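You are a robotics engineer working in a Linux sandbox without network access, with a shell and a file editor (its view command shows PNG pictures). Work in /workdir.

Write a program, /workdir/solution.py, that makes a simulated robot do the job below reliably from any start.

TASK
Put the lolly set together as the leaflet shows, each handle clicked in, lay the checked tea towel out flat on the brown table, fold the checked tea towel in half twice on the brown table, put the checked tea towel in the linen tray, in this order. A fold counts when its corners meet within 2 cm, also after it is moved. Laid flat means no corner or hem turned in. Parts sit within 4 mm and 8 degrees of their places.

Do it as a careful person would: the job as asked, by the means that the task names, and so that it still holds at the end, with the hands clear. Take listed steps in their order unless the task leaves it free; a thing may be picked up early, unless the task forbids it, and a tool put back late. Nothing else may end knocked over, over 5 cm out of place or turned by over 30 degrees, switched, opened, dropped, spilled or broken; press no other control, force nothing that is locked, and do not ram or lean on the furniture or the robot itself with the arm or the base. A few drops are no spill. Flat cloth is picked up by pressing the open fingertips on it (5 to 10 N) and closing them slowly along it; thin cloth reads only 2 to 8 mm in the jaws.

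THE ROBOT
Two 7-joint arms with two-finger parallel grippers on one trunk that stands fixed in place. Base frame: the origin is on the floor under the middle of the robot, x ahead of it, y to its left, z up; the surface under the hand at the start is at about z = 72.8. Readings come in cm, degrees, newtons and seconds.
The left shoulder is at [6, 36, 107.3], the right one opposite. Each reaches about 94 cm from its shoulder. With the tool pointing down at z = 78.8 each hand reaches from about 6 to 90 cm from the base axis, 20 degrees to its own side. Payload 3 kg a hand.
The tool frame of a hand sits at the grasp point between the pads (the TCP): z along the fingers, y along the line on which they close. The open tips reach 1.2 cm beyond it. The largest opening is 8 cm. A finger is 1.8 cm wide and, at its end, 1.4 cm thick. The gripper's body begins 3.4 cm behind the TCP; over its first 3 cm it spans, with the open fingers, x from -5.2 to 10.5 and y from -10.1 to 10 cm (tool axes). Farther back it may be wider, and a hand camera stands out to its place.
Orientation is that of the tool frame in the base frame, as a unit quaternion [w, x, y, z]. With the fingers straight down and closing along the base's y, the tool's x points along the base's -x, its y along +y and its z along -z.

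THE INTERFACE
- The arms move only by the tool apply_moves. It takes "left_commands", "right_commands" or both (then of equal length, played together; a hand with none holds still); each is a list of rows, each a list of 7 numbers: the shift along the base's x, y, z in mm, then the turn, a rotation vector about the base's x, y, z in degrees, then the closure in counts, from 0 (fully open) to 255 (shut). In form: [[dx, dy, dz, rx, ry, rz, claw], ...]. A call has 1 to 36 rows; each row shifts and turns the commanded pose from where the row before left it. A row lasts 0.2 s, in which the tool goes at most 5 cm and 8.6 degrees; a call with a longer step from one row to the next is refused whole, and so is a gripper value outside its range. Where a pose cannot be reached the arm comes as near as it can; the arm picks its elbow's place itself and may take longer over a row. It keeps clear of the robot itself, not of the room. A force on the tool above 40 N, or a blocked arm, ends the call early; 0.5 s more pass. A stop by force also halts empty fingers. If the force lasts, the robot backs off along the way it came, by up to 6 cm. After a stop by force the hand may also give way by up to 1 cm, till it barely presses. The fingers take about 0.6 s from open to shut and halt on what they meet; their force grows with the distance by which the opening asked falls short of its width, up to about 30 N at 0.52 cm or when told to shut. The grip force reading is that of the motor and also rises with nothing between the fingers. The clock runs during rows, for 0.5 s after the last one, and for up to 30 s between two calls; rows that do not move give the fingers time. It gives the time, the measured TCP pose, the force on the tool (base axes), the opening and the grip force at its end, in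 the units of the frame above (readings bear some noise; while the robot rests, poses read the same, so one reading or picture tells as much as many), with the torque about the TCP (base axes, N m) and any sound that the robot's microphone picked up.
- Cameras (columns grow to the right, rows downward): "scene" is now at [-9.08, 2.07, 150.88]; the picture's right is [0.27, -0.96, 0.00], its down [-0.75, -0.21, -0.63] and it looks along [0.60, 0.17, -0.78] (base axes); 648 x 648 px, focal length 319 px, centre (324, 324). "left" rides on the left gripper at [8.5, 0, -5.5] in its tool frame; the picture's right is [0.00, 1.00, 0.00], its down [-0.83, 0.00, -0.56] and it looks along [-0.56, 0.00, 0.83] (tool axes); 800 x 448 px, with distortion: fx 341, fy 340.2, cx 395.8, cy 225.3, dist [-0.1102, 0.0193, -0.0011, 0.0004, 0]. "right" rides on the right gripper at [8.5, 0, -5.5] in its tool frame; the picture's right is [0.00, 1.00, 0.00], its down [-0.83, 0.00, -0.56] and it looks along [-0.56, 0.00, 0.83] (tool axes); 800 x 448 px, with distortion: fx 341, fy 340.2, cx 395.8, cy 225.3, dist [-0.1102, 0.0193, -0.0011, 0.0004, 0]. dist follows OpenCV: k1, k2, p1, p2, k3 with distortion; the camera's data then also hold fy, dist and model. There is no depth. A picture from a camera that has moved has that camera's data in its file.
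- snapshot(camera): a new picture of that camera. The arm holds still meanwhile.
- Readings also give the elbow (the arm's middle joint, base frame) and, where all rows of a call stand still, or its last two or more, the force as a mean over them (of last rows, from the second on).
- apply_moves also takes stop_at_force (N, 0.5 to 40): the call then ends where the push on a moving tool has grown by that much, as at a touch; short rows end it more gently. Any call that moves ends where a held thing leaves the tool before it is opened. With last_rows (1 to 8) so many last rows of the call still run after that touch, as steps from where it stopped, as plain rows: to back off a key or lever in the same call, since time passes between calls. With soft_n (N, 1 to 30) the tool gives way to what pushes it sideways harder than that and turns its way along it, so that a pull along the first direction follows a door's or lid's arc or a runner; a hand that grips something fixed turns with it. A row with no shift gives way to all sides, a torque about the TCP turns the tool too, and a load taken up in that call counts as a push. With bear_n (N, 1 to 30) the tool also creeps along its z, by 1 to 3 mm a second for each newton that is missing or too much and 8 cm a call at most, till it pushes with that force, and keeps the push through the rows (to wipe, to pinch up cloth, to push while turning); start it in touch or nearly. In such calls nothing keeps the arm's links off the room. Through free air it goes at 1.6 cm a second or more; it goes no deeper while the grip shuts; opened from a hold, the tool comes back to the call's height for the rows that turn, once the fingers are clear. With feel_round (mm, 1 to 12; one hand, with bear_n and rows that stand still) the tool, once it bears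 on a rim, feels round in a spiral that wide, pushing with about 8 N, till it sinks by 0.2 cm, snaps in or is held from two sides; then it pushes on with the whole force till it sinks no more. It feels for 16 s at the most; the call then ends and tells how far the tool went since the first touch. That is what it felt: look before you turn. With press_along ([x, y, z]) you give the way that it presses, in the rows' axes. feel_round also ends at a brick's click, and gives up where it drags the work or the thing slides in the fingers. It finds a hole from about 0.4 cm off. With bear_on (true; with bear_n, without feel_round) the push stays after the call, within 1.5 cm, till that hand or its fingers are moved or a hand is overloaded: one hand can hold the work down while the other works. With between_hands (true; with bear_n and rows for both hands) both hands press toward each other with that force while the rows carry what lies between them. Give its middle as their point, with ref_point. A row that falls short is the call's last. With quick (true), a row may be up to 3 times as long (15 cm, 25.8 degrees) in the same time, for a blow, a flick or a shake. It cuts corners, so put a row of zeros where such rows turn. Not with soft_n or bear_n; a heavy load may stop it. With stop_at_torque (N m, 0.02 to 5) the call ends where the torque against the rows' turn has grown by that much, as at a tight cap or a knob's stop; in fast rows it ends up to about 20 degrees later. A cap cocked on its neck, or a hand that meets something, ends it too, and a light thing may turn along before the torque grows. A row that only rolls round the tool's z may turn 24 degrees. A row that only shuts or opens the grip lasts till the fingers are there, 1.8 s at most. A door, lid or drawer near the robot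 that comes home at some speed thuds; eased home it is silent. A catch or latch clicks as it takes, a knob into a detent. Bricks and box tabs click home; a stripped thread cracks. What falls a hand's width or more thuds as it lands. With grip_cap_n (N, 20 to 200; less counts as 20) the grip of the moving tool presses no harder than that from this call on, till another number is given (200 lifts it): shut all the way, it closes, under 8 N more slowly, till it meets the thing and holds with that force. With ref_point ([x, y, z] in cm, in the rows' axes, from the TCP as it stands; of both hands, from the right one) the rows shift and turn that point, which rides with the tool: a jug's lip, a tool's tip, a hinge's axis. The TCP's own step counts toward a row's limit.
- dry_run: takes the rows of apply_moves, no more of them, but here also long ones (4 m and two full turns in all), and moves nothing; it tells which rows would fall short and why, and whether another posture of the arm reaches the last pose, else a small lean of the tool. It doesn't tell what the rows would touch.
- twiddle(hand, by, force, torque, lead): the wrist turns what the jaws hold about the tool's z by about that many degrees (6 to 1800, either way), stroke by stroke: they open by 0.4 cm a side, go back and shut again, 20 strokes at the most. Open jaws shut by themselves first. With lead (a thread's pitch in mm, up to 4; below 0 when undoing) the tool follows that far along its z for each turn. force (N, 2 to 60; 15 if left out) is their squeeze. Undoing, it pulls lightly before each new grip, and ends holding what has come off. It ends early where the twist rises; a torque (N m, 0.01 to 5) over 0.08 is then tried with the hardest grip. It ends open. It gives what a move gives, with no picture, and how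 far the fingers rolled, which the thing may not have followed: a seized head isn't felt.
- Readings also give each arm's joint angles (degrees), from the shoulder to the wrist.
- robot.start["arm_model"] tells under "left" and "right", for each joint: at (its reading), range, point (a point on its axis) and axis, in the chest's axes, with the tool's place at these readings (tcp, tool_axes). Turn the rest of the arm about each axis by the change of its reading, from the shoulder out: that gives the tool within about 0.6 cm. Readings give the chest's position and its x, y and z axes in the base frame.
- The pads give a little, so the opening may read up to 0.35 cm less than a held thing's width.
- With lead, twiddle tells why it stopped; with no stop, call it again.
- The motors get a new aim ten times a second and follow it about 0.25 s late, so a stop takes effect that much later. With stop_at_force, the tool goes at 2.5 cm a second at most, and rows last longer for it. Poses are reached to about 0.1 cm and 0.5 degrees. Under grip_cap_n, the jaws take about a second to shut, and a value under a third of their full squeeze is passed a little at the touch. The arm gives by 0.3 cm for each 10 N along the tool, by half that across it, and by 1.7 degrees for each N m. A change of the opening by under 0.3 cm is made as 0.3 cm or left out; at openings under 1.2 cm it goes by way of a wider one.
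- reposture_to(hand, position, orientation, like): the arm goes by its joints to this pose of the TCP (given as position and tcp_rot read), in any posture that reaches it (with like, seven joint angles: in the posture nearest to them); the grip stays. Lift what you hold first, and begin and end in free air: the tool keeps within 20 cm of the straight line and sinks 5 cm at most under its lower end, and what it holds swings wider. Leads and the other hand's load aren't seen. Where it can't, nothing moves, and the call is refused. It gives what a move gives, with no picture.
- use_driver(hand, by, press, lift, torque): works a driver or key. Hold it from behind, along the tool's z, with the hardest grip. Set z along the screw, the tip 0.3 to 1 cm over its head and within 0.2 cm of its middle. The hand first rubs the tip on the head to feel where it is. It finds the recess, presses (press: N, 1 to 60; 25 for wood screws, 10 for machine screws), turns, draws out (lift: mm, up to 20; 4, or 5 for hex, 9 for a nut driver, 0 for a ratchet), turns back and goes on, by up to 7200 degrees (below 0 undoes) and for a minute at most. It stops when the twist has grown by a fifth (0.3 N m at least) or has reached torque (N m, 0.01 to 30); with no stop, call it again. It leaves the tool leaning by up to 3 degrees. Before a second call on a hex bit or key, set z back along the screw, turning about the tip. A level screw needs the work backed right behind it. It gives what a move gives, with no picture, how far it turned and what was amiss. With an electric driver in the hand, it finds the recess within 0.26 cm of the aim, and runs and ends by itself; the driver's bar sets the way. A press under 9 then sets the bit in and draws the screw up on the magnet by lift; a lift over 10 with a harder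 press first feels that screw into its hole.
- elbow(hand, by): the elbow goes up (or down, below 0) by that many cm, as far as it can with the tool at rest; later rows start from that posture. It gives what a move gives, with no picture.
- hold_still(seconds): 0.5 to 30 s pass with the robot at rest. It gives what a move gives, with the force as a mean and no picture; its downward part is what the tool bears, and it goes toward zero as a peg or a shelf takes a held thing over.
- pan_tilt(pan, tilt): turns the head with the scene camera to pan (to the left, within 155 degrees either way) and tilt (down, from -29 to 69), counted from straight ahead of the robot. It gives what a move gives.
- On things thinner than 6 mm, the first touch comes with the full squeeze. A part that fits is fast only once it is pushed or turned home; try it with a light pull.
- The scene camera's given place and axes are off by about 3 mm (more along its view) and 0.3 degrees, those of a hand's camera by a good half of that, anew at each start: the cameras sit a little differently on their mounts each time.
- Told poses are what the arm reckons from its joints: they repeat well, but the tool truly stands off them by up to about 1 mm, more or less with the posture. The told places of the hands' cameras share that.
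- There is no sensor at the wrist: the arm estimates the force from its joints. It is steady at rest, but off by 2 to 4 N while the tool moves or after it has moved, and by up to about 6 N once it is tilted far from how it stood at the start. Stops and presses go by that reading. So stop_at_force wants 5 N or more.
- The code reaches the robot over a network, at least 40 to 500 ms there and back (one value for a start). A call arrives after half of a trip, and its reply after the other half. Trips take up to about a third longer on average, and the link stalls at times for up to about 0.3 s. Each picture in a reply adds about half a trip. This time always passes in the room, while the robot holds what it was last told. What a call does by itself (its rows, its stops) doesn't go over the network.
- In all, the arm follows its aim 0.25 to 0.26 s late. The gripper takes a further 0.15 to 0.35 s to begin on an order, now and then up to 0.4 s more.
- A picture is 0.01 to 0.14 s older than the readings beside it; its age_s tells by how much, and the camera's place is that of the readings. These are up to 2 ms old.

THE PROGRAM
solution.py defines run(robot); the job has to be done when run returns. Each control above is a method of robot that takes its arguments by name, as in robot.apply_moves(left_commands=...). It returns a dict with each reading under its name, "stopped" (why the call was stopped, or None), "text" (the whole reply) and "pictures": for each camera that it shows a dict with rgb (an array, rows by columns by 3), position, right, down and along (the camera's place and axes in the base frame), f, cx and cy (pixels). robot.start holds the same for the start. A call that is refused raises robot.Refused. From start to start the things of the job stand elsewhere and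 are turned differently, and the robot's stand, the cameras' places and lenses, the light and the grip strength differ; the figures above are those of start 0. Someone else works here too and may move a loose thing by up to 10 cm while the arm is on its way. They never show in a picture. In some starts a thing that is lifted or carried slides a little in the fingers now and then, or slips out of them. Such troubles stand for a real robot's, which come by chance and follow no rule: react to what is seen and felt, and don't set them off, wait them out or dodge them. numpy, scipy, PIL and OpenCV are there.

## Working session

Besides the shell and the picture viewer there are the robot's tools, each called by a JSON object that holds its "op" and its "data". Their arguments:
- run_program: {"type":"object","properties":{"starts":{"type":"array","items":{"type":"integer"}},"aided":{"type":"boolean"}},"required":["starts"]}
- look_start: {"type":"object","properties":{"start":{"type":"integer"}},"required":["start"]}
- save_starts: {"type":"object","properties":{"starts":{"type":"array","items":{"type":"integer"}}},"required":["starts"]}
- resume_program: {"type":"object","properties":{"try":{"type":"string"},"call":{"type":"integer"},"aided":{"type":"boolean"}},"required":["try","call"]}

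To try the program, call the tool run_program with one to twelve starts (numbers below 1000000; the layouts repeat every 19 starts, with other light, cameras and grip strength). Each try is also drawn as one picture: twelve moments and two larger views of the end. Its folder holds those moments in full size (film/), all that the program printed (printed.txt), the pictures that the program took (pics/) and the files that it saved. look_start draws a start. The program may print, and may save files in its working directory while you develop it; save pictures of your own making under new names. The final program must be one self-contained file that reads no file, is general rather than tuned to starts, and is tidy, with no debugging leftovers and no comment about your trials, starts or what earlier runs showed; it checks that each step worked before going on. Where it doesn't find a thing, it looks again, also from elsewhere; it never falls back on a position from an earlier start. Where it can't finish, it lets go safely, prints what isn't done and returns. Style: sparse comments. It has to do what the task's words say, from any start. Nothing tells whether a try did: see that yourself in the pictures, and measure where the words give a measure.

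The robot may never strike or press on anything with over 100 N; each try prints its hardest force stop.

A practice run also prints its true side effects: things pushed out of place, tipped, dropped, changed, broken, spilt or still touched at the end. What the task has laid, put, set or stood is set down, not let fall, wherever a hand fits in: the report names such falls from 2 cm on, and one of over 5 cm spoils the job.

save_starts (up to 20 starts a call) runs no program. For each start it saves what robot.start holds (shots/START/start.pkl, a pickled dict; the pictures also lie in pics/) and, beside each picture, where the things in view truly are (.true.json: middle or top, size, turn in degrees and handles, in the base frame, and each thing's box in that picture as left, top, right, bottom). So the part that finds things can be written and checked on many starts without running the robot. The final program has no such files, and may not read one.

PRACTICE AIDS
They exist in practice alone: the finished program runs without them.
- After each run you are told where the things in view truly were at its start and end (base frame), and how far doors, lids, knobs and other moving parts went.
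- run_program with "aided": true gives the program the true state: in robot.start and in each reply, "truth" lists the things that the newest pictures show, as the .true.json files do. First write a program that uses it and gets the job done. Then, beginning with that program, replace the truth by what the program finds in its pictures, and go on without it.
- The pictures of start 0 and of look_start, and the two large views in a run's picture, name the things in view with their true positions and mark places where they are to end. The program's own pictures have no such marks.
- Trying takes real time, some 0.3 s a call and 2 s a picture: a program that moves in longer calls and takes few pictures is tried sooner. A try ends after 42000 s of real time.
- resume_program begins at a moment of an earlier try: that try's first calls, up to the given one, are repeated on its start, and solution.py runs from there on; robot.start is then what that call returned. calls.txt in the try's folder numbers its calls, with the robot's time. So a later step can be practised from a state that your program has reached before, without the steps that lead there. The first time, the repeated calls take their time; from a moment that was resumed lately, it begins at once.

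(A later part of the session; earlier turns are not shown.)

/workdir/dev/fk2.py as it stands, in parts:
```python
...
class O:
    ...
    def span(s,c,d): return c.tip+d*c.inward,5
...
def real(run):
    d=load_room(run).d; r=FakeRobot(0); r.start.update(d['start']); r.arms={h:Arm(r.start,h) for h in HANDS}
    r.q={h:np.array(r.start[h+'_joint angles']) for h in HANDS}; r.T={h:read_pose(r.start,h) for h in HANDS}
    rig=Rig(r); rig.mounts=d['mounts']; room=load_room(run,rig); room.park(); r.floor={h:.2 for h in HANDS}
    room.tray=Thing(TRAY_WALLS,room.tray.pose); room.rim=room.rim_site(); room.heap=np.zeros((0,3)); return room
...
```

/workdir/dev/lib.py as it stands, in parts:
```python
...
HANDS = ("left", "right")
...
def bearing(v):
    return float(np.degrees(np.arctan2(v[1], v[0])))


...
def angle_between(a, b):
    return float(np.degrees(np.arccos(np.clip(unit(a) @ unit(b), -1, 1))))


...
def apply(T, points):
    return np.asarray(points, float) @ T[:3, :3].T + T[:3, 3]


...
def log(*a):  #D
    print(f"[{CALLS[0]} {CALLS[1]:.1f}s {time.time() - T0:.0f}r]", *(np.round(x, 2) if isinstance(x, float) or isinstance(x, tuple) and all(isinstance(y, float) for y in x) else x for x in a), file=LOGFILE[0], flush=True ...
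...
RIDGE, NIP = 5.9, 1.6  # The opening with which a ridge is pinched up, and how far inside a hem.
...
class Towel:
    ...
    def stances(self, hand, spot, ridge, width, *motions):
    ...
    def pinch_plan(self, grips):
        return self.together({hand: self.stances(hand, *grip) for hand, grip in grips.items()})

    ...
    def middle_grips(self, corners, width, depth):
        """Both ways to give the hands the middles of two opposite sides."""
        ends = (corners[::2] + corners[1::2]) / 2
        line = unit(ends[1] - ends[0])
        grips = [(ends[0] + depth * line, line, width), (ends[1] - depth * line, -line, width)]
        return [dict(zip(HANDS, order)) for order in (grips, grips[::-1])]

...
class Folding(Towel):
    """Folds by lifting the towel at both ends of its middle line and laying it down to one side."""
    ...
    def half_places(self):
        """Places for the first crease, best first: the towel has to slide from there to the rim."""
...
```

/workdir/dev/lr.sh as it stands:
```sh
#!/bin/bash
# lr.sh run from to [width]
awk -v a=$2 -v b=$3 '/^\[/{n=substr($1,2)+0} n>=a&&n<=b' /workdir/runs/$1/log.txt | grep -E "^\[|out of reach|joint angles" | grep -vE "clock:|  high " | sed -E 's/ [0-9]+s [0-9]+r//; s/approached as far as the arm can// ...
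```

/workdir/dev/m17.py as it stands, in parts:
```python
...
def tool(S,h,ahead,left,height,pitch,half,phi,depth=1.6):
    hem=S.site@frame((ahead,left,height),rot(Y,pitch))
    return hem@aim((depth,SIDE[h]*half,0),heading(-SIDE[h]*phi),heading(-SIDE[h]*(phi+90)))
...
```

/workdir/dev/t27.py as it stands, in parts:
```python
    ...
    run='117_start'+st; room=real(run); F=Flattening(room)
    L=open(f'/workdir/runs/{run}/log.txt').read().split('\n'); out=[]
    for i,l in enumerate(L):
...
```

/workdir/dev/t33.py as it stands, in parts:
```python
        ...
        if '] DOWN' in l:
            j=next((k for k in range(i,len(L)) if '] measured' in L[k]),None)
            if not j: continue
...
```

View /workdir/dev/a.png

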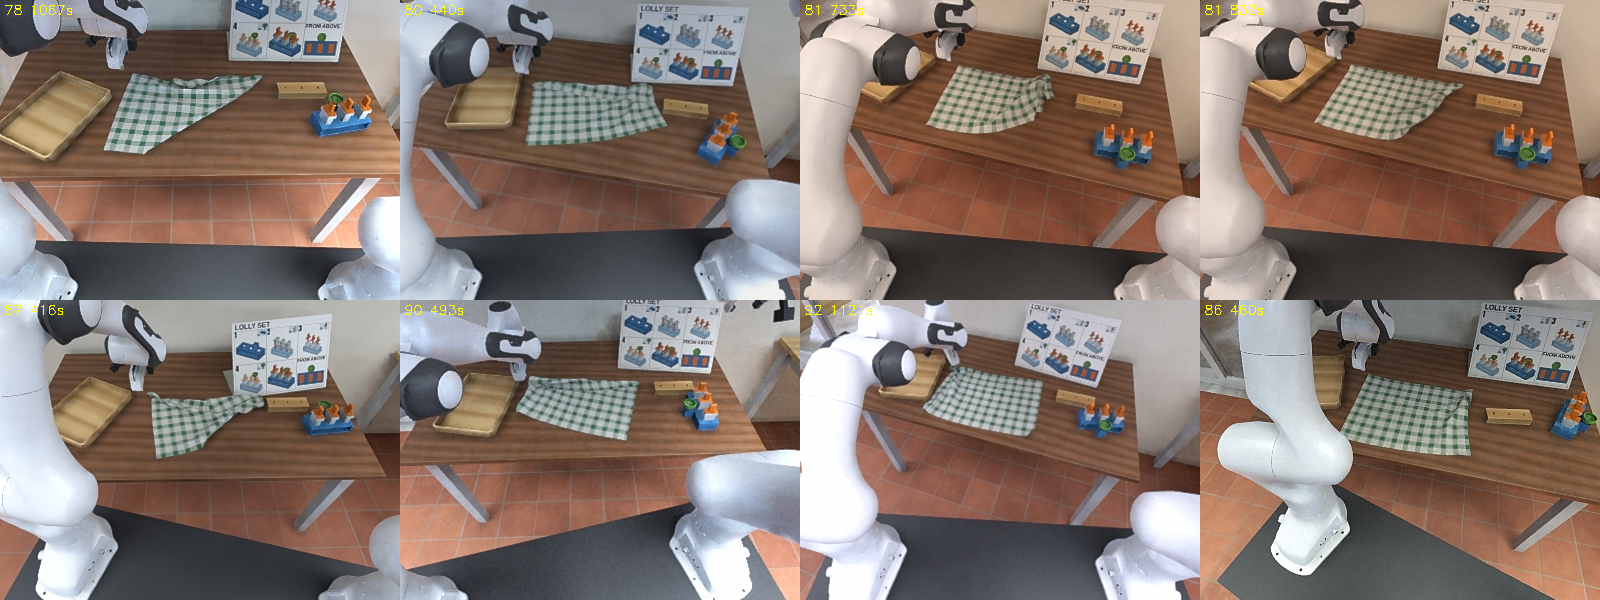

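```bash
cd /workdir/dev; cat > t34.py <<'E'
from fk2 import *
import re
for a in sys.argv[1:]:
    run,call=a.split(':'); room=real(run); F=Folding(room)
    L=open(f'/workdir/runs/{run}/log.txt').read().split('\n')
    m=[l for l in L if '] measured' in l and int(l.split()[0][1:])<=int(call)][-1]
    c=np.array([list(map(float,p.split(',')))+[.2] for p in m.split('measured')[1].split()[:4]]); print(run,c[:,:2].ravel(),'edge',round(F.edge,1),'near',round(F.near,1)); c=apply(F.site,c)
    places=F.half_places(); print(' places',[(round(r,1).item(),round(bearing(p[:3,0])-bearing(F.site[:3,0]))) for r,p in places])
    for g in F.middle_grips(c,RIDGE,NIP):
        print(' ',{h:(round(room.rig.arms[h].span(g[h][0])),[(round(angle_between(s.tool[:3,2],-Z)),s.turn,round(float(s.cost),1)) for s in F.stances(h,*g[h])][:3]) for h in HANDS},F.pinch_plan(g)[0])
E
python3 t34.py 118_start81:531 118_start92:608; grep "fold options" ../runs/118_start{81,92}/log.txt | cut -c1-250; ./lr.sh 118_start80 708 742 200 | grep -v posture;  ./lr.sh 118_start85 566 607 200 | grep -v posture | tail -7; ./lr.sh 118_start86 836 879 200 | grep -v posture | tail -7;  ./lr.sh 117_start72 1057 1099 200 | grep -v posture | tail -5
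```

```text
118_start81 [ 16.8  26.   16.9 -25.4 -18.  -25.7 -18.5  25.7] edge -22.0 near -19.0
 places [(1.5, 90), (1.5, 90), (1.8, -30), (1.8, -30), (1.8, -30), (1.8, -15), (1.8, -30), (1.8, -15), (1.8, -15), (1.8, -30), (1.8, -15), (1.9, -30)]
  {'left': (81, [(12, 0, 0.3), (12, 180, 0.6), (6, 0, 0.6)]), 'right': (64, [(0, 0, 0.0), (6, 0, 0.1), (6, 0, 0.1)])} inf
  {'left': (51, [(0, 0, 0.0), (6, 0, 0.1), (6, 0, 0.1)]), 'right': (86, [])} inf
118_start92 [ 12.   25.9  13.3 -25.5 -22.5 -26.  -23.5  25.3] edge -24.0 near -23.5
 places [(2.7, 81), (2.9, -24), (2.9, 81), (3.0, -24), (3.1, 81), (3.4, -24), (3.5, 81), (3.7, -24), (3.8, -9), (3.9, -9), (3.9, -39), (4.0, 81)]
  {'left': (85, [(24, 0, 2.5), (24, 180, 2.7)]), 'right': (64, [(0, 0, 0.0), (6, 0, 0.1), (6, 0, 0.1)])} inf
  {'left': (54, [(0, 0, 0.0), (6, 0, 0.1), (6, 0, 0.1)]), 'right': (89, [])} inf
../runs/118_start81/log.txt:[530 1086.2s 2122r] fold options [] [1.38 1.81]
../runs/118_start92/log.txt:[607 1251.8s 2084r] fold options [] [2.49 3.79]
../runs/118_start92/log.txt:[744 1584.6s 2889r] fold options [] [2.49 3.79]
[708 1964.7s 3798r] FOLD2 -29.0,-18.4,1.6 -28.9,-18.9,-0.3 -29.7,-18.5,-0.1 -29.2,-18.4,0.1 max 2.0 [0.0, 0.0]
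[716 1987.9s 3813r] tray shares [0.94 0.95]
[716 1987.9s 3813r] tray [70.8  39.65 73.04] -0.43 [(None, -91.0)]
[724 2007.8s 3828r] tray shares [0.93 0.93]
[724 2007.8s 3828r] tray [70.76 39.7  73.04] -0.63 [(None, -91.0)]
[732 2028.1s 3843r] tray shares [0.93 0.93]
[732 2028.1s 3843r] tray [70.81 39.66 73.04] -0.88 [(None, -91.0)]
[740 2049.1s 3857r] tray shares [0.94 0.94]
[740 2049.1s 3857r] tray [70.77 39.71 73.04] -0.6 [(None, -91.0)]
[741 2049.1s 3859r] TROUBLE the tray does not go where it should -29.0,-18.4,1.6 -28.9,-18.9,-0.3 -29.7,-18.5,-0.1 -29.2,-18.4,0.1 0.25 tcp
[577 1383.2s 2268r] at rim -24.6,13.9,0.0 10.8,15.0,0.0 10.9,15.4,0.1 -24.8,14.4,0.2 03:0.6(-0.2,0.5,0.2) 12:0.4(0.1,0.4,0.1) [0.0, 0.0]
[584 1398.4s 2279r]   round [   7. -123.   20.] [  12. -122.   21.]
[587 1404.5s 2290r] under 26 15 -24.6,13.9,0.0 10.8,15.0,0.0 10.9,15.4,0.1 -24.7,14.4,0.3 03:0.6(-0.1,0.5,0.3) 12:0.4(0.1,0.4,0.1) [7.99, 7.99]
[591 1412.0s 2321r] shut -23.5,13.2,3.1 9.4,14.5,0.0 9.3,14.7,0.1 -23.4,13.5,4.0 03:1.0(0.1,0.3,0.9) 12:0.2(-0.1,0.2,0.1) [0.28, 0.28]
[600 1436.6s 2430r] below [-18.31  16.   -19.3   -9.8 ] | -9.1,13.3,12.9 -18.3,14.7,0.1 -17.3,15.8,0.3 -9.1,13.6,13.8 03:0.9(-0.0,0.3,0.9) 12:1.5(1.0,1.1,0.2) [0.28, 0.28]
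[603 1441.4s 2451r] below [-18.25  16.18 -18.87  -9.85] | -14.9,14.5,6.9 -18.3,14.7,0.1 -17.3,15.8,0.3 -14.9,14.8,7.8 max 8.4 [0.28, 0.28]
[606 1444.8s 2473r] TROUBLE a corner of the towel is not where it should be -16.1,14.8,4.0 -18.3,14.7,0.1 -17.3,15.9,0.4 -16.1,15.2,4.9 0.25 tcp [-15.   13.7   1.6] [-15.5  -7.2   1.6]
[848 1831.9s 3705r] at rim 11.3,1.4,0.2 -24.2,-0.4,-1.1 -23.3,1.3,-1.0 11.9,0.5,0.4 03:1.2(0.7,-0.9,0.2) 12:1.9(0.9,1.7,0.1) [0.0, 0.0]
[856 1847.3s 3716r]   round [  12. -142.   36.] [   2. -127.   23.]
[859 1853.3s 3726r] under 40 40 11.3,1.4,0.2 -24.2,-0.4,-1.1 -23.3,1.3,-1.0 11.9,0.5,0.4 03:1.2(0.7,-0.9,0.2) 12:1.9(0.9,1.7,0.1) [7.96, 8.01]
[863 1860.0s 3756r] shut 10.4,1.3,0.2 -24.0,-1.2,3.5 -23.5,0.8,2.5 11.2,0.4,0.4 03:1.2(0.8,-0.9,0.2) 12:2.3(0.5,2.0,-1.0) [0.31, 0.35]
[872 1882.7s 3860r] below [-18.4   1.4 -18.2 -24.6] | -17.0,1.4,0.2 -8.6,-1.1,13.6 -8.3,0.9,12.6 -18.4,0.1,0.1 03:1.9(-1.4,-1.3,-0.1) 12:2.2(0.3,2.0,-1.0) [0.26, 0.31]
[875 1886.5s 3876r] below [-18.41   1.39 -17.79 -24.63] | -17.0,1.4,0.2 -15.1,-1.2,7.6 -14.8,0.9,6.6 -18.4,0.1,0.1 max 8.3 [0.26, 0.31]
[878 1888.8s 3887r] TROUBLE a corner of the towel is not where it should be -17.0,1.4,0.2 -16.6,-1.1,4.7 -16.2,0.9,3.8 -18.4,0.1,0.1 0.26 tcp [-15.2  -0.9   1.6] [-14.7 -21.8   1.6]
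[1078 2430.7s 4554r] under 35 15 -29.2,-15.0,-0.3 5.9,-17.8,0.9 7.3,-17.8,0.1 -28.2,-14.7,-0.4 03:1.0(1.0,0.3,-0.1) 12:1.6(1.4,0.1,-0.8) [8.0, 8.0]
[1082 2437.3s 4575r] shut -27.6,-14.6,3.8 4.8,-17.4,0.8 6.2,-17.4,0.1 -27.6,-14.0,2.5 03:1.4(0.0,0.6,-1.3) 12:1.6(1.4,-0.0,-0.7) [0.29, 0.42]
[1091 2460.1s 4659r] below [-20.59   9.81 -23.98 -14.77] | -13.7,-16.2,13.5 -22.0,-15.0,0.1 -23.7,-14.0,0.2 -13.1,-15.7,12.3 03:1.4(0.5,0.5,-1.2) 12:2.0(-1.7,1.0,0.1) [0.29, 0.29]
[1094 2464.2s 4676r] below [-20.07   9.82 -23.94 -14.89] | -20.7,-14.4,7.5 -22.0,-14.9,0.1 -23.7,-14.0,0.2 -20.1,-14.1,6.3 max 7.9 [0.29, 0.29]
[1098 2466.7s 4691r] TROUBLE a corner of the towel is not where it should be -22.0,-14.5,4.5 -22.0,-14.9,0.3 -23.7,-14.0,0.5 -21.4,-14.0,3.4 0.25 tcp [-17.3   7.7   1.6] [-20.4 -13.1   1.6]
```

```bash
cd /workdir/dev; for s in 90 87 76 79 85; do echo == $s; grep -E "\] (up 1|FOLD1|shut|down|PACKET|FOLD2|inside)" ../runs/118_start$s/log.txt | tail -10 | sed 's/\[[^]]*\] *\[*[^]]*\]* *[0-9.]* |/|/; s/ [0-9.]*s [0-9]*r\]/]/; s/ [0-9][0-9]:[^ ]*//g' | cut -c1-130; done | grep -v "up 1\|inside" | head -36; BOX=100,60,600,388 COLS=4 python3 v14.py 400 "\] PACKET" left,right 118_start90 118_start87 118_start76
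```

```text
== 90
[805] FOLD1 | 12.0,-18.8,0.0 -17.0,-1.5,2.7 -19.0,-0.6,0.4 12.2,-17.8,0.0 [6.01, 6.0]
[829] shut 10.2,-8.4,0.1 -24.2,-7.1,2.3 -24.4,-6.8,2.5 10.1,-7.6,0.0 [0.3, 0.3]
[846] down -19.9,-7.7,0.2 -17.5,-7.2,3.4 -17.7,-6.8,3.7 -19.8,-6.9,0.3 max 4.2 [0.28, 0.28]
| -19.9,-7.7,0.2 -18.1,-7.8,2.1 -19.6,-7.2,1.0 -19.8,-6.9,0.3 max 2.7 [4.0, 3.96]
[867] FOLD2 -25.0,-7.4,-0.9 -23.4,-7.6,2.1 -24.9,-6.9,0.7 -25.2,-6.6,-0.1 max 3.4 [0.0, 0.0]
[890] shut -24.7,-6.9,2.8 -24.2,-7.3,2.6 -24.6,-6.6,2.9 -24.7,-6.2,2.9 max 1.3 [0.46, 0.49]
[900] down -1.6,27.3,4.2 -1.1,27.0,4.0 -1.5,27.7,4.4 -1.7,28.1,4.4 max 1.3 [0.44, 0.49]
| -3.7,26.6,1.2 -2.6,27.0,4.1 -3.9,27.2,1.9 -3.9,27.4,1.3 max 3.1 [4.0, 3.98]
== 87
[621] FOLD1 | 15.4,22.7,0.1 -15.4,5.4,0.1 -16.3,5.6,0.2 14.5,23.6,0.7 [6.02, 6.02]
[646] shut 13.2,10.2,0.1 -21.1,9.3,2.6 -21.4,9.8,3.6 12.6,11.1,0.8 [0.4, 0.29]
[663] down -16.3,10.6,0.7 -14.0,10.7,3.5 -14.3,11.2,4.4 -15.4,11.8,0.1 max 4.5 [0.29, 0.27]
| -16.4,10.6,0.3 -15.9,11.2,0.4 -15.8,11.7,1.2 -15.4,11.8,0.1 max 1.6 [3.95, 4.05]
[685] FOLD2 -21.9,9.4,0.2 -21.5,10.0,0.3 -21.6,10.4,1.0 -21.0,10.6,0.0 max 1.5 [0.0, 0.0]
[711] shut -21.7,8.9,2.7 -21.4,9.6,2.5 -21.3,10.1,3.0 -21.1,10.2,1.8 max 1.7 [0.86, 0.53]
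[722] down -0.8,26.9,4.6 -0.8,27.6,4.4 -1.1,28.2,4.8 -1.0,28.2,3.7 max 1.7 [0.47, 0.44]
| -3.4,26.4,0.7 -3.1,27.3,0.7 -3.3,27.8,1.5 -2.2,28.1,0.7 max 2.1 [3.95, 4.01]
== 76
[502] FOLD1 | 8.2,21.2,0.1 -16.8,-3.8,0.1 -16.9,-3.9,1.1 7.4,21.9,0.2 [6.04, 5.95]
[527] shut 11.5,0.7,0.1 -22.8,-0.4,2.7 -23.2,-0.5,3.3 11.2,1.7,0.2 [0.29, 0.28]
[544] down -17.2,1.1,0.2 -15.1,1.4,4.0 -15.3,1.3,4.5 -16.6,2.3,0.1 max 4.7 [0.28, 0.28]
| -17.2,1.1,0.2 -17.0,1.9,0.3 -16.8,1.9,1.6 -16.6,2.3,0.1 max 1.6 [3.95, 3.96]
[567] FOLD2 -23.2,-0.6,-0.2 -23.1,0.2,-0.1 -23.2,0.2,1.2 -22.7,0.7,-0.4 max 1.7 [0.0, 0.0]
[593] shut -23.1,-1.2,2.7 -23.0,-0.3,2.7 -22.7,-0.2,3.2 -22.6,0.2,2.0 max 1.7 [0.72, 0.57]
[603] down -3.8,14.8,4.5 -4.2,15.7,4.5 -4.3,15.9,4.7 -4.3,16.2,3.8 max 1.6 [0.51, 0.44]
| -6.1,14.1,0.8 -6.4,14.7,1.0 -6.1,15.0,2.5 -6.6,15.1,0.7 max 1.9 [3.96, 4.01]
== 79
[620] FOLD1 | 4.5,21.9,0.0 -23.2,-0.3,0.0 -23.1,-0.1,1.4 3.6,23.0,0.4 [6.05, 5.96]
[647] shut 3.8,9.4,0.0 -30.1,3.1,2.7 -30.3,3.4,3.0 3.5,10.7,0.4 [0.28, 0.28]
[664] down -23.9,5.3,0.6 -22.1,6.1,4.1 -22.1,6.4,4.3 -23.9,6.6,0.0 max 4.7 [0.28, 0.28]
| -23.9,5.3,0.3 -24.2,6.3,0.4 -23.8,6.6,1.4 -23.9,6.6,0.0 max 1.7 [4.03, 3.98]
[684] FOLD2 -30.1,2.5,0.1 -30.4,3.5,0.3 -30.1,3.8,1.3 -29.8,3.9,-1.1 max 2.4 [0.0, 0.0]
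[709] shut -29.6,1.9,2.8 -30.0,3.0,3.1 -29.9,3.4,3.2 -29.7,3.4,2.4 max 1.6 [0.48, 0.46]
[720] down -6.0,20.9,4.4 -6.2,22.0,4.6 -6.2,22.4,4.6 -6.1,22.4,3.9 max 1.6 [0.44, 0.44]
| -9.2,20.9,0.8 -9.5,21.7,0.8 -9.4,22.0,1.7 -9.3,21.8,0.6 max 1.4 [4.03, 4.03]
```

View /workdir/dev/a.png

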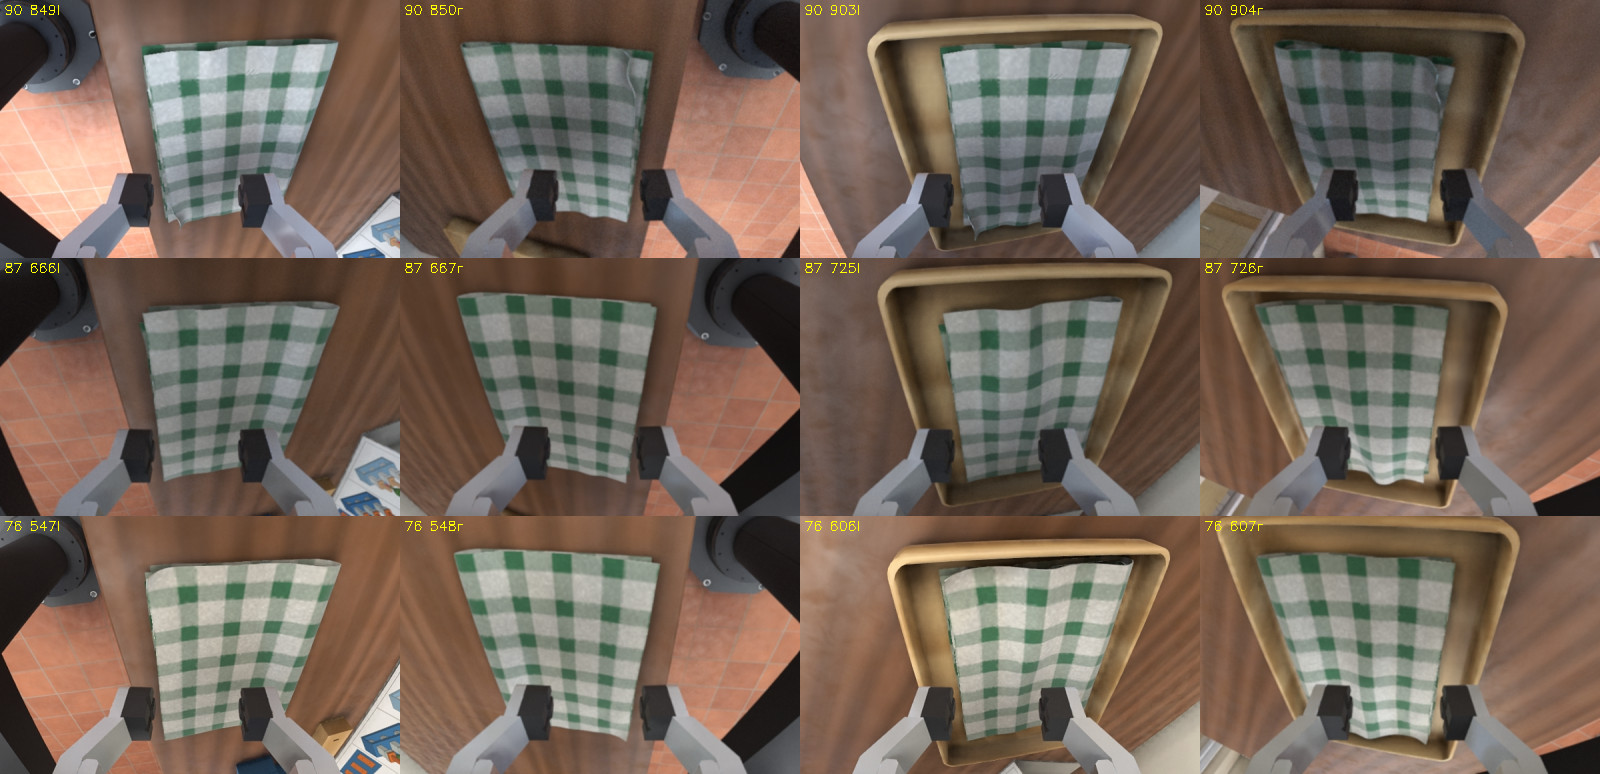

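```bash
cd /workdir && wc -l src/*.py && cat src/32_towel.py
```

```text
   277 src/00_core.py
    45 src/01_dev.py
   169 src/05_rig.py
   183 src/10_vision.py
    83 src/12_models.py
    90 src/14_fit.py
   208 src/16_world.py
   304 src/18_room.py
    86 src/20_grasps.py
   455 src/22_lolly.py
   122 src/30_cloth.py
   442 src/32_towel.py
    77 src/33_flat.py
   108 src/34_fold.py
   192 src/35_rim.py
    45 src/36_stow.py
    59 src/90_run.py
     7 src/95_dev.py
  2952 total
# ---------------------------------------------------------------- handling the towel

class Stance:
    """How a hand stands on the towel to pinch up a ridge."""

    def __init__(self, cost, tool, joints, turn):
        self.cost, self.tool, self.joints, self.turn = cost, tool, joints, turn


def heeled(tool, way):
    """The tool tipped by a degree, so that its rear finger stands lower."""
    return frame(tool[:3, 3], Rotation.from_rotvec(np.cross(way, Z), degrees=True).as_matrix() @ tool[:3, :3])


class Towel:
    """Moves of the hands on the towel, about a clear site on the table.

    A grip is a spot, the way that the pinched ridge runs from it and the opening of the jaws.
    """

    TURNS, LEANS = (0, 180), {0: 0.0, 12: 0.3, 24: 0.6, 35: 0.9}

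    def __init__(self, room):
        self.room, self.rig, self.held = room, room.rig, room.pinched
        self.site = room.towel_site()
        self.edge = -(inverse(room.table.pose) @ self.site)[0, 3]
        self.centre = float(np.clip(-self.site[1, 3], -8, 8))

    def near(self):
        """How far ahead the near hem is to lie, so that the hands still get at the far one."""
        def cost(near):
            grips = self.hem_grips(apply(self.site, CORNERS + (near + SHORT / 2 + 1.5) * X))
            return self.pinch_plan(grips)[0] + self.crowding(near) - near / 4

        return min(np.linspace(self.edge - 0.7, max(self.edge + 3, -2 - SHORT / 2), 5), key=cost)

    def crowding(self, near, left=0.0):
        """The cost of the things that would stand close to the open towel."""
        sheet = Thing(SHEET, self.site @ frame((near + SHORT / 2 + 0.5, left, 0)))
        return sum(max(4 - sheet.distance(thing.skin).min(), 0) ** 2 for thing in self.room.things()) / 3

    @property
    def apart(self):
        return norm(self.tips("left") - self.tips("right"))

    @property
    def pull(self):
        return (self.rig.force("right") - self.rig.force("left")) @ self.way(0, 1) / 2

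    def at(self, ahead, left, height=0.0):
        return apply(self.site, [ahead, left, height])

    def way(self, ahead, left):
        return self.site[:3, :3] @ unit([ahead, left, 0])

    def tips(self, hand):
        return backed(self.rig.pose(hand), -TIP)[:3, 3]

    def overview(self):
        self.room.park()
        for turn in (0, 25, -25):
            self.rig.turn_head(bearing(self.at(9, 0)) + turn, 50)
            picture = self.rig.look("scene")
            self.room.heap = find_heap(picture, self.room.table)
            with contextlib.suppress(Failure):
                return Outline(self.room, picture)
        raise Failure("the towel is not on the table")

    def close_view(self, hand, target, inward, distance, height=0.2):
        stances = self.stances(hand, target + 2 * inward, inward, 6.0)
        yaw = bearing(inward) + (stances[0].turn if stances else 0)
        pictures = self.room.look_at(hand, target + 0.2 * distance * heading(yaw), distance, [yaw], lean=-18)
        if not pictures:
            raise Failure(f"the {hand} camera cannot be brought over the towel")
        return Outline(self.room, pictures[0], height)

    def stances(self, hand, spot, ridge, width, *motions):
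        room, arm = self.room, self.rig.arms[hand]
        options = [(turn, sign * lean) for turn in self.TURNS for lean in self.LEANS for sign in (1, -1) if lean or sign > 0]
        tools = [backed(down(spot, bearing(ridge) + turn, lean), TIP) for turn, lean in options]
        tools = [shifted(tool, (room.z - fingers(tool, width)[0].lowest) * Z) for tool in tools]
        joints, slack = arm.solve(tools)
        for motion in (*motions, *(frame(6 * Z) @ motion for motion in (np.eye(4), *motions[-1:]))):
            slack = np.minimum(slack, arm.solve(motion @ tools, joints)[1])
        points, found = room.obstacles(), []
        for (turn, lean), tool, q, spare in zip(options, tools, joints, slack):
            if spare > 4:
                parts = [part for motion in (np.eye(4), *motions) for part in hand_parts(motion @ tool, width)]
                free = min(clearance(parts, points), room.arm_room(hand, q, points), parts[-1].lowest - room.z - 1)
                cost = self.LEANS[abs(lean)] + abs(turn) / 900 + abs(wrap(turn, 180)) / 30 + max(20 - spare, 0) / 20
                found.append(Stance(cost + tightness(free, 1.0), tool, q, turn))
        return sorted((s for s in found if s.cost < np.inf), key=lambda s: s.cost)

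    def together(self, choices):
        """The cost of the stances, one for each hand, that go together best, and those stances."""
        best = np.inf, None
        for stances in itertools.product(*choices.values()):
            cost, plan = sum(s.cost for s in stances), dict(zip(choices, stances))
            if cost < best[0]:
                cost += tightness(self.room.room_between({h: plan[h].joints if h in plan else self.rig.joints(h) for h in HANDS}), 4.0)
                best = min(best, (cost, plan), key=lambda b: b[0])
        return best

    def pinch_plan(self, grips):
        return self.together({hand: self.stances(hand, *grip) for hand, grip in grips.items()})

    def touch(self, plan, widths):
        room, rig = self.room, self.rig
        if not plan:
            raise Failure("the hands cannot get at the towel")
        rig.asked.update(zip(plan, widths))
        room.travel({h: shifted(s.tool, 5 * Z) for h, s in plan.items()}, {h: s.joints for h, s in plan.items()})
        rig.move_both({h: shifted(s.tool, 1.3 * Z) for h, s in plan.items()}, speed=0.5, settle=0, stop_at_force=7)
        for hand, stance in plan.items():
            rig.probe(hand, shifted(stance.tool, -0.6 * Z), 0.16, 6)

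    def pinch(self, grips, across=np.zeros(3)):
        """Pinches up ridges. Given the way across from the left hand, only the outer fingers move, and the cloth between them rests."""
        rig, (_, plan) = self.rig, self.pinch_plan(grips)
        for hand, stance in (plan or {}).items():
            stance.tool = heeled(stance.tool, SIDE[hand] * across)
        self.touch(plan, [grip[2] for grip in grips.values()])
        touched = np.array([rig.place(h)[2] - s.tool[2, 3] for h, s in plan.items()])  #D
        self.work_on_cloth(plan, 0.0, across)
        rig.move_both({hand: shifted(rig.pose(hand), 0.8 * Z) for hand in plan})
        log("pinch", *plan, "w", np.array([g[2] for g in grips.values()]), "touch", touched, "lean", [(round(angle_between(s.tool[:3, 2], -Z)), s.turn) for s in plan.values()], [rig.opening(h) for h in plan])  #D
        self.held.update({hand: stance.turn for hand, stance in plan.items()})
        self.check_holds()

    def pinch_sides(self, grips, across=np.zeros(3)):
        """Pinches the flat towel with both hands; if either gets no thin ridge, it is smoothed out again."""
        try:
            self.pinch(grips, across)
        except Failure:
            if max(self.tips(hand)[2] for hand in HANDS) > self.room.z + 2:
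                raise
        if len(self.held) == 2 and max(map(self.rig.opening, HANDS)) < 0.9:
            return True
        log("MISSED")  #D
        self.held.clear()
        self.rig.move_both({hand: shifted(self.rig.pose(hand), -0.7 * Z) for hand in HANDS}, speed=0.3)
        self.work_on_cloth(HANDS, RIDGE + 1, across)
        self.lift_off()
        return False

    def work_on_cloth(self, hands, width, across):
        """Brings the jaws slowly to an opening while they bear on the cloth; the arms go a row behind them."""
        rig, rows = self.rig, {hand: [] for hand in hands}
        count = int(2 * max(abs(rig.asked[hand] - width) for hand in hands)) + 2
        for hand in hands:
            widths = np.pad(np.linspace(rig.asked[hand], width, count), (4, 2), "edge")
            for step, rig.asked[hand] in zip(np.diff(widths), widths[2:]):
                rows[hand].append(rig.row(hand, -step / 2 * SIDE[hand] * across))
        if rig.send(rows, bear_n=6, press_along=[0, 0, -1]):
            log("   SPIKE", rig.state["stopped"][:80])  #D
            rig.grip(hands, width)

    def check_holds(self):
        lost = [hand for hand in self.held if self.rig.opening(hand) < 0.06]
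        for hand in lost:
            del self.held[hand]
        if lost:
            self.rig.grip(lost, 3.0)
            raise Failure(f"the towel is not in the {lost[0]} hand")

    def holds(self, hand, point, ridge, last):
        """Stances that bring the fingertips to a point, those first in which the tool leans and turns least."""
        room, arm = self.room, self.rig.arms[hand]
        wished = down(point, bearing(ridge) + last.turn)
        hinge = np.cross(point - arm.shoulder, Z)
        turns = np.array(list(itertools.product((0, 12, 25, 40, 55, 70, -15, -30, -45), (0, 25, -25, 55, -55, 95, -95, 140, -140))))
        tools = [backed(frame(point, rot(hinge, tilt) @ rot(Z, spin) @ wished[:3, :3]), TIP) for tilt, spin in turns]
        tools = [shifted(t, max(0.0, point[2] - min(f.lowest for f in fingers(t, 1.0))) * Z) for t in tools]
        joints, slack = arm.solve(tools, last.joints)
        if (slack > 3).mean() < 0.2:
            joints, slack = arm.solve(tools)
        costs = np.abs(turns) @ [1, 1.2] + 2 * np.maximum(16 - slack, 0) + np.maximum(np.abs(joints - last.joints).max(1) - 110, 0)
        points = room.obstacles()
        for k in np.argsort(costs):
            parts = hand_parts(tools[k], 1.0)
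            if slack[k] > 3 and min(clearance(parts, points), room.arm_room(hand, joints[k], points), parts[-1].lowest - room.z) > 0.3:
                yield Stance(costs[k] / 40, tools[k], joints[k], last.turn)

    def track(self, ways, plan):
        """Costs and stances along ways, whose stops are points for the fingertips with the way that the pinched ridge is to run."""
        for stops in zip(*ways.values()):
            cost, plan = self.together({h: itertools.islice(self.holds(h, *stop, plan[h]), 9) for h, stop in zip(ways, stops)})
            if plan is None:
                raise Failure("the arms cannot take the towel where it should go")
            yield cost, plan

    def carry(self, ways, speed=3.0, smooth=6, **options):
        """Takes the towel along; if an arm falls short, it changes its posture and goes on."""
        rig = self.rig
        for within in (0.5, 1.0, 2.0):
            rig.relax(ways)
            track = list(self.track(ways, {h: Stance(0, rig.pose(h), rig.joints(h), self.held[h]) for h in ways}))
            goals = {hand: [plan[hand].tool for _, plan in track] for hand in ways}
            stopped = rig.move_both(goals, speed=speed, smooth=smooth, **options)
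            self.check_holds()
            if stopped and options or all(rig.is_at(hand, poses[-1], within) for hand, poses in goals.items()):
                return
            self.room.check(stopped, {})
            reached = np.argmin(sum(norm([point for point, _ in way] - self.tips(hand)) for hand, way in ways.items()))
            log("  SHORT", reached, len(track), *(np.round(gap(rig.pose(h), g[-1]), 1) for h, g in goals.items()), *(rig.joints(h).round() for h in ways), extra(rig)[-130:])  #D
            ways = {hand: way[reached:] for hand, way in ways.items()}
            rig.unwind(ways)
        raise Failure("the arms fall short with the towel")

    def release(self, hands, width=6.0):
        hands = list(hands)
        self.rig.grip(hands, width, wait=3)
        for hand in hands:
            self.held.pop(hand, None)
        self.room.go({hand: shifted(backed(self.rig.pose(hand), 2), 4 * Z) for hand in hands}, speed=1.5)

    def lift_off(self):
        self.rig.move_both({hand: shifted(self.rig.pose(hand), 5 * Z) for hand in HANDS}, speed=1.5)

    def put_down(self):
        """Lowers onto the table whatever the hands still hold of the towel."""
        rig = self.rig
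        for attempt in range(4):
            with contextlib.suppress(Failure):
                self.check_holds()
                if attempt and len(self.held) == 2:
                    cramped = max(HANDS, key=lambda h: abs(rig.joints(h)[4]))
                    rig.grip(cramped, 6.0)
                    del self.held[cramped]
                if self.held:
                    self.room.park(set(HANDS) - set(self.held))
                    spots = {h: self.at(4, -8 + 9 * SIDE[h] * (len(self.held) - 1)) for h in self.held}
                    for hand in self.held if attempt > 1 else ():
                        self.held[hand] = 0
                        rig.break_out(hand, down(spots[hand] + 45 * Z, -90 * SIDE[hand]), 3.0)
                    self.carry({h: [(spot + height * Z, self.way(0, -SIDE[h])) for height in (max(self.tips(h)[2] - self.room.z, 38), 4)]
                                for h, spot in spots.items()}, speed=2.0)
                break
        if self.held:
            self.release(self.held)

    def hem_grips(self, corners, insets=(0, 0)):
        """Grips beside the corners of the far hem."""
        axes = midway(*corners[:2])[:3, :3]
        return {h: (end - axes @ [NIP, SIDE[h] * (RIDGE / 2 + 1.35 + inset), 0], -axes[:, 0], RIDGE)
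                for h, end, inset in zip(HANDS, corners, insets)}

    def tauten(self, most):
        """Draws the held hem straight without stretching it; returns half the distance that the hands are to keep."""
        pulls = [self.pull]  #D
        for goal in np.arange(most, self.apart + 0.3, -1.2)[::-1]:
            self.rig.move_both({h: shifted(self.rig.pose(h), (goal - self.apart) / 2 * self.way(0, SIDE[h])) for h in HANDS}, settle=2)
            pulls.append(self.pull)  #D
            if self.pull > 4.5:
                break
        log("   taut", self.apart, np.round(pulls, 1))  #D
        return self.apart / 2 - max(self.pull - 1.5, 0) / 8

    def middle_grips(self, corners, width, depth):
        """Both ways to give the hands the middles of two opposite sides."""
        ends = (corners[::2] + corners[1::2]) / 2
        line = unit(ends[1] - ends[0])
        grips = [(ends[0] + depth * line, line, width), (ends[1] - depth * line, -line, width)]
        return [dict(zip(HANDS, order)) for order in (grips, grips[::-1])]

    def close_ups(self, corners, height=0.2):
        """Looks closely at the corners, two with each hand; returns for each its outline and where its hems meet."""
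        self.room.park()
        grips = min(self.middle_grips(corners, 6.0, 0.0), key=lambda g: self.pinch_plan(g)[0])
        found, outlines, inwards = corners.copy(), [None] * 4, inwards_of(corners)
        for hand, (middle, line, _) in grips.items():
            self.room.park([OTHER[hand]])
            outline = self.close_view(hand, middle, line, 0.55 * norm(corners[0] - corners[1]), height)
            for k in np.argsort(norm(corners - middle))[:2]:
                outlines[k] = outline
                with contextlib.suppress(Failure):
                    found[k] = outline.square(outline.corner_like(corners[k], inwards[k], 6.0).tip, inwards[k])
        true(self, f"measured {' '.join('%.1f,%.1f' % tuple(p[:2]) for p in apply(inverse(self.site), found))} sides {sides_of(found)} lacks {np.array([-o.reach(*c) for o, *c in zip(outlines, found, inwards)])} |")  #D
        return outlines, found


class Spreading(Towel):
    """Lets gravity find the corners, then lays the towel down by one long edge."""

    TURNS = 0, 20, -20, 35, -35

    def spread(self):
        """Returns the corners of the towel once it lies flat."""
        self.unfold(self.overview())
        self.turn_over(self.hang())
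        half = self.hang()
        for _ in range(2):
            if 2 * half < LONG - 5:
                self.turn_over(half)
                half = self.hang()
        self.lay_out(half)
        return Flattening(self.room).flatten()

    def take_corner(self, hand, tip, inward, within):
        for depth in (1.6, 2.0, 2.6):
            outline = self.close_view(hand, tip, inward, 18 + within)
            corner = outline.corner_like(tip, inward, within)
            true(self, f"corner {hand} {apply(inverse(self.site), corner.tip)[:2]} {bearing(corner.inward):.0f} angle {corner.angle:.0f} off {norm(corner.tip - tip):.1f} |", None)  #D
            spot, width = outline.span(corner, depth)
            others = set(self.held)
            try:
                return self.pinch({hand: (spot, corner.inward, min(width + 1.2, OPEN))})
            except Failure:
                if set(self.held) != others:
                    raise
                tip, inward = corner.tip, corner.inward
                self.room.go({hand: self.room.raised(self.rig.pose(hand), 7)})
        raise Failure(f"the {hand} hand gets no hold of the towel")

    def unfold(self, outline):
        hand = self.take_any(outline)
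        for turn in range(9):
            at_corner = turn > 0 or self.rig.opening(hand) < 0.28
            length = self.take_lowest(hand)
            hand = OTHER[hand]
            if at_corner and length > 45 and self.stretch() > DIAGONAL - 7:
                hand, corner = self.show_flaps()
                self.release([hand])
                return self.take_corner(hand, corner.tip, corner.inward, 7.0)
        raise Failure("the towel does not come open")

    def take_any(self, outline):
        """An open towel is taken crosswise at a near corner, so that it comes down again with its far hem in front."""
        plans = [(self.pinch_plan({hand: (c.tip + 2 * c.inward, c.inward, OPEN)})[0] + abs(c.angle - 80) / 60
                  - (outline.area > 0.7 * LONG * SHORT and c.inward @ self.way(1, SIDE[hand]) > 0.7) * norm(outline.points - c.tip).max() / 2, hand, c)
                 for c in outline.corners(150) for hand in HANDS]
        for _, hand, corner in sorted((plan for plan in plans if plan[0] < np.inf), key=lambda plan: plan[0])[:3]:
            with contextlib.suppress(Failure):
                self.room.park([OTHER[hand]])
                self.take_corner(hand, corner.tip, corner.inward, 7.0)
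                return hand
        self.room.park()
        grips = min(({hand: (outline.points.mean(0), heading(turn), RIDGE)} for hand in HANDS for turn in (0, 60, 120)),
                    key=lambda g: self.pinch_plan(g)[0])
        self.pinch(grips)
        return next(iter(grips))

    def take_lowest(self, hand):
        """Hangs the towel from one hand, trails its lowest corner on the table and takes that with the other.

        Returns how long the towel hung down.
        """
        other, side = OTHER[hand], SIDE[hand]
        inward = self.way(0, -side)
        if other in self.held:
            self.carry({h: [(self.at(0, self.centre + 14 * SIDE[h], 20 if h == hand else 10), self.way(0, -SIDE[h]))] for h in HANDS})
            self.release([other])
        self.room.park([other])
        feet = [self.at(0, self.centre + side * left) for left in range(-14, 12, 2)]
        foot = next((f for f in feet if self.rig.arms[hand].span(f) < 80), feet[-1])
        self.carry({hand: [(at_height(self.rig.place(hand), self.room.z + 36), inward), (foot + (DIAGONAL + 3) * Z, inward)]})
        length = self.hanging_length(hand)
        true(self, f"hang {length:.1f} |", None)  #D
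        self.carry({hand: [(foot - way * inward + max(length + height, 14) * Z, inward)
                           for way, height in ((0, 1), (28, -13), (42, -24))]}, speed=2.2)
        self.rig.unwind([hand])
        rim = Outline(self.room, self.rig.look("scene")).points
        self.take_corner(other, rim[np.argmax(rim @ inward)], -inward, 8.0)
        return length

    def hanging_length(self, hand):
        picture, top, drops = self.rig.look("scene"), self.tips(hand), np.arange(0, DIAGONAL - 3, 0.5)
        pixels = picture.project(top - drops[:, None, None] * Z + np.arange(-12, 12.1, 0.5)[:, None] * unit(np.cross(top - picture.eye, Z)))
        stripes = picture.inside(pixels, 2) & (sample(colour_map(picture, "check"), pixels) > 0.5)
        towel = stripes & largest(morph(stripes, cv2.MORPH_DILATE, 5), stripes + 0.001)
        return drops[towel.any(1)].max(initial=SHORT / 2) + 2

    def diagonal(self, *stops):
        return {h: [(self.at(ahead, self.centre / 2 + SIDE[h] * half, height), self.way(0, -SIDE[h])) for ahead, half, height in stops]
                for h in HANDS}

    def stretch(self):
        """Pulls the towel taut between the hands; returns their distance."""
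        half = min(self.apart / 2, 21)
        self.carry(self.diagonal((0, half - 2, 28), (13, half, 37)))
        for _ in range(3):
            self.carry(self.diagonal((13, DIAGONAL / 2 - 2.5, 35)), stop_at_force=9)
            if not self.rig.state["stopped"] or self.pull > 2.5:
                break
        log("stretch", 2 * half, self.apart, self.pull, bool(self.rig.state["stopped"]))  #D
        return self.apart

    def show_flaps(self):
        """Draws the free corners of the diagonally held towel over the table's rim; returns the hand next to the upper one, and that corner."""
        self.carry(self.diagonal((self.edge - 6, 27.5, 35)), speed=2.0)
        self.rig.rest(1.5)
        self.carry(self.diagonal((self.edge - 6, 27.5, 20)), speed=2.0, smooth=2)
        self.carry(self.diagonal((self.edge + 25, 27, 13), (self.edge + 31, 25.5, 7)), speed=2.0, smooth=3)
        outline = Outline(self.room, self.rig.look("scene"))
        upper = self.upper_flap(outline)
        for hand in (upper, OTHER[upper]):
            with contextlib.suppress(Failure):
                return hand, outline.corner_like(self.at(self.edge + 5, self.centre / 2 + 12 * SIDE[hand]), self.way(1, 0), 14.0)
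        raise Failure("the towel shows no free corner")

    def upper_flap(self, outline):
        """Tells the upper flap by the slant of the stripes beyond the notch between the two free corners."""
        lanes = np.array([[self.at(self.edge + ahead, self.centre / 2 + left) for ahead in range(1, 25)] for left in range(-18, 19)])
        starts = np.cumprod(~outline.covers(lanes[:, :-1]), axis=1).sum(1)
        k = np.argmax(starts - np.maximum(np.minimum.accumulate(starts), np.minimum.accumulate(starts[::-1])[::-1])
                      - np.abs(np.arange(-18, 19)) / 8)
        notch = lanes[k, starts[k]]
        slant = wrap(outline.weave(notch + 7 * self.way(1, 0), 7) - bearing(self.way(1, 0)), 90)
        true(self, f"flaps {slant:.0f} |", None)  #D
        return "right" if slant < 0 else "left"

    def long_edge(self, half, *stops, slant=1):
        return {h: [(self.at(ahead, SIDE[h] * half, height), self.way(slant, -SIDE[h])) for ahead, height in stops] for h in HANDS}

    def hang(self):
        """Hangs the towel from its long edge; returns half the distance of the hands."""
        self.carry(self.long_edge(min(self.apart / 2, 19.7), (-3, 25), (4, SHORT + 3)))
        return self.tauten(LONG - 2.4)

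    def turn_over(self, half):
        """Draws the hanging towel onto the table over the rim and takes its other two corners, which a pinch cures of curling."""
        near = max(self.near, self.edge + 3) + 1
        self.carry(self.long_edge(half, (self.edge + 4, SHORT + 3), (self.edge - 5, SHORT + 3), slant=0), smooth=4)
        self.rig.rest(1.5)
        self.carry(self.long_edge(half - 0.2, (self.edge - 5, 22), slant=0), speed=2.0, smooth=2)
        self.carry(self.long_edge(half - 0.2, (self.edge + 14, 11), (near + SHORT - 3.5, 4), slant=0), speed=2.2, smooth=3)
        self.release(HANDS)
        self.room.park(["right"])
        true(self, "OVER")  #D
        for hand in HANDS:
            self.take_corner(hand, self.at(near, SIDE[hand] * LONG / 2), self.way(1, -SIDE[hand]), 13.0)

    def lay_out(self, half):
        """Draws the hanging towel onto the site from behind, at first so flatly that its hem trails."""
        self.carry(self.long_edge(half, (20, SHORT + 2), (22, SHORT)), smooth=3)
        self.rig.rest(1.5)
        true(self, "EDGE")  #D
        self.carry(self.long_edge(half - 0.1, (18, SHORT - 2.2), (-6, SHORT - 8), (self.near + 2, 17), (self.near, 0.6)), speed=3.5, smooth=2)
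        self.release(HANDS)
```

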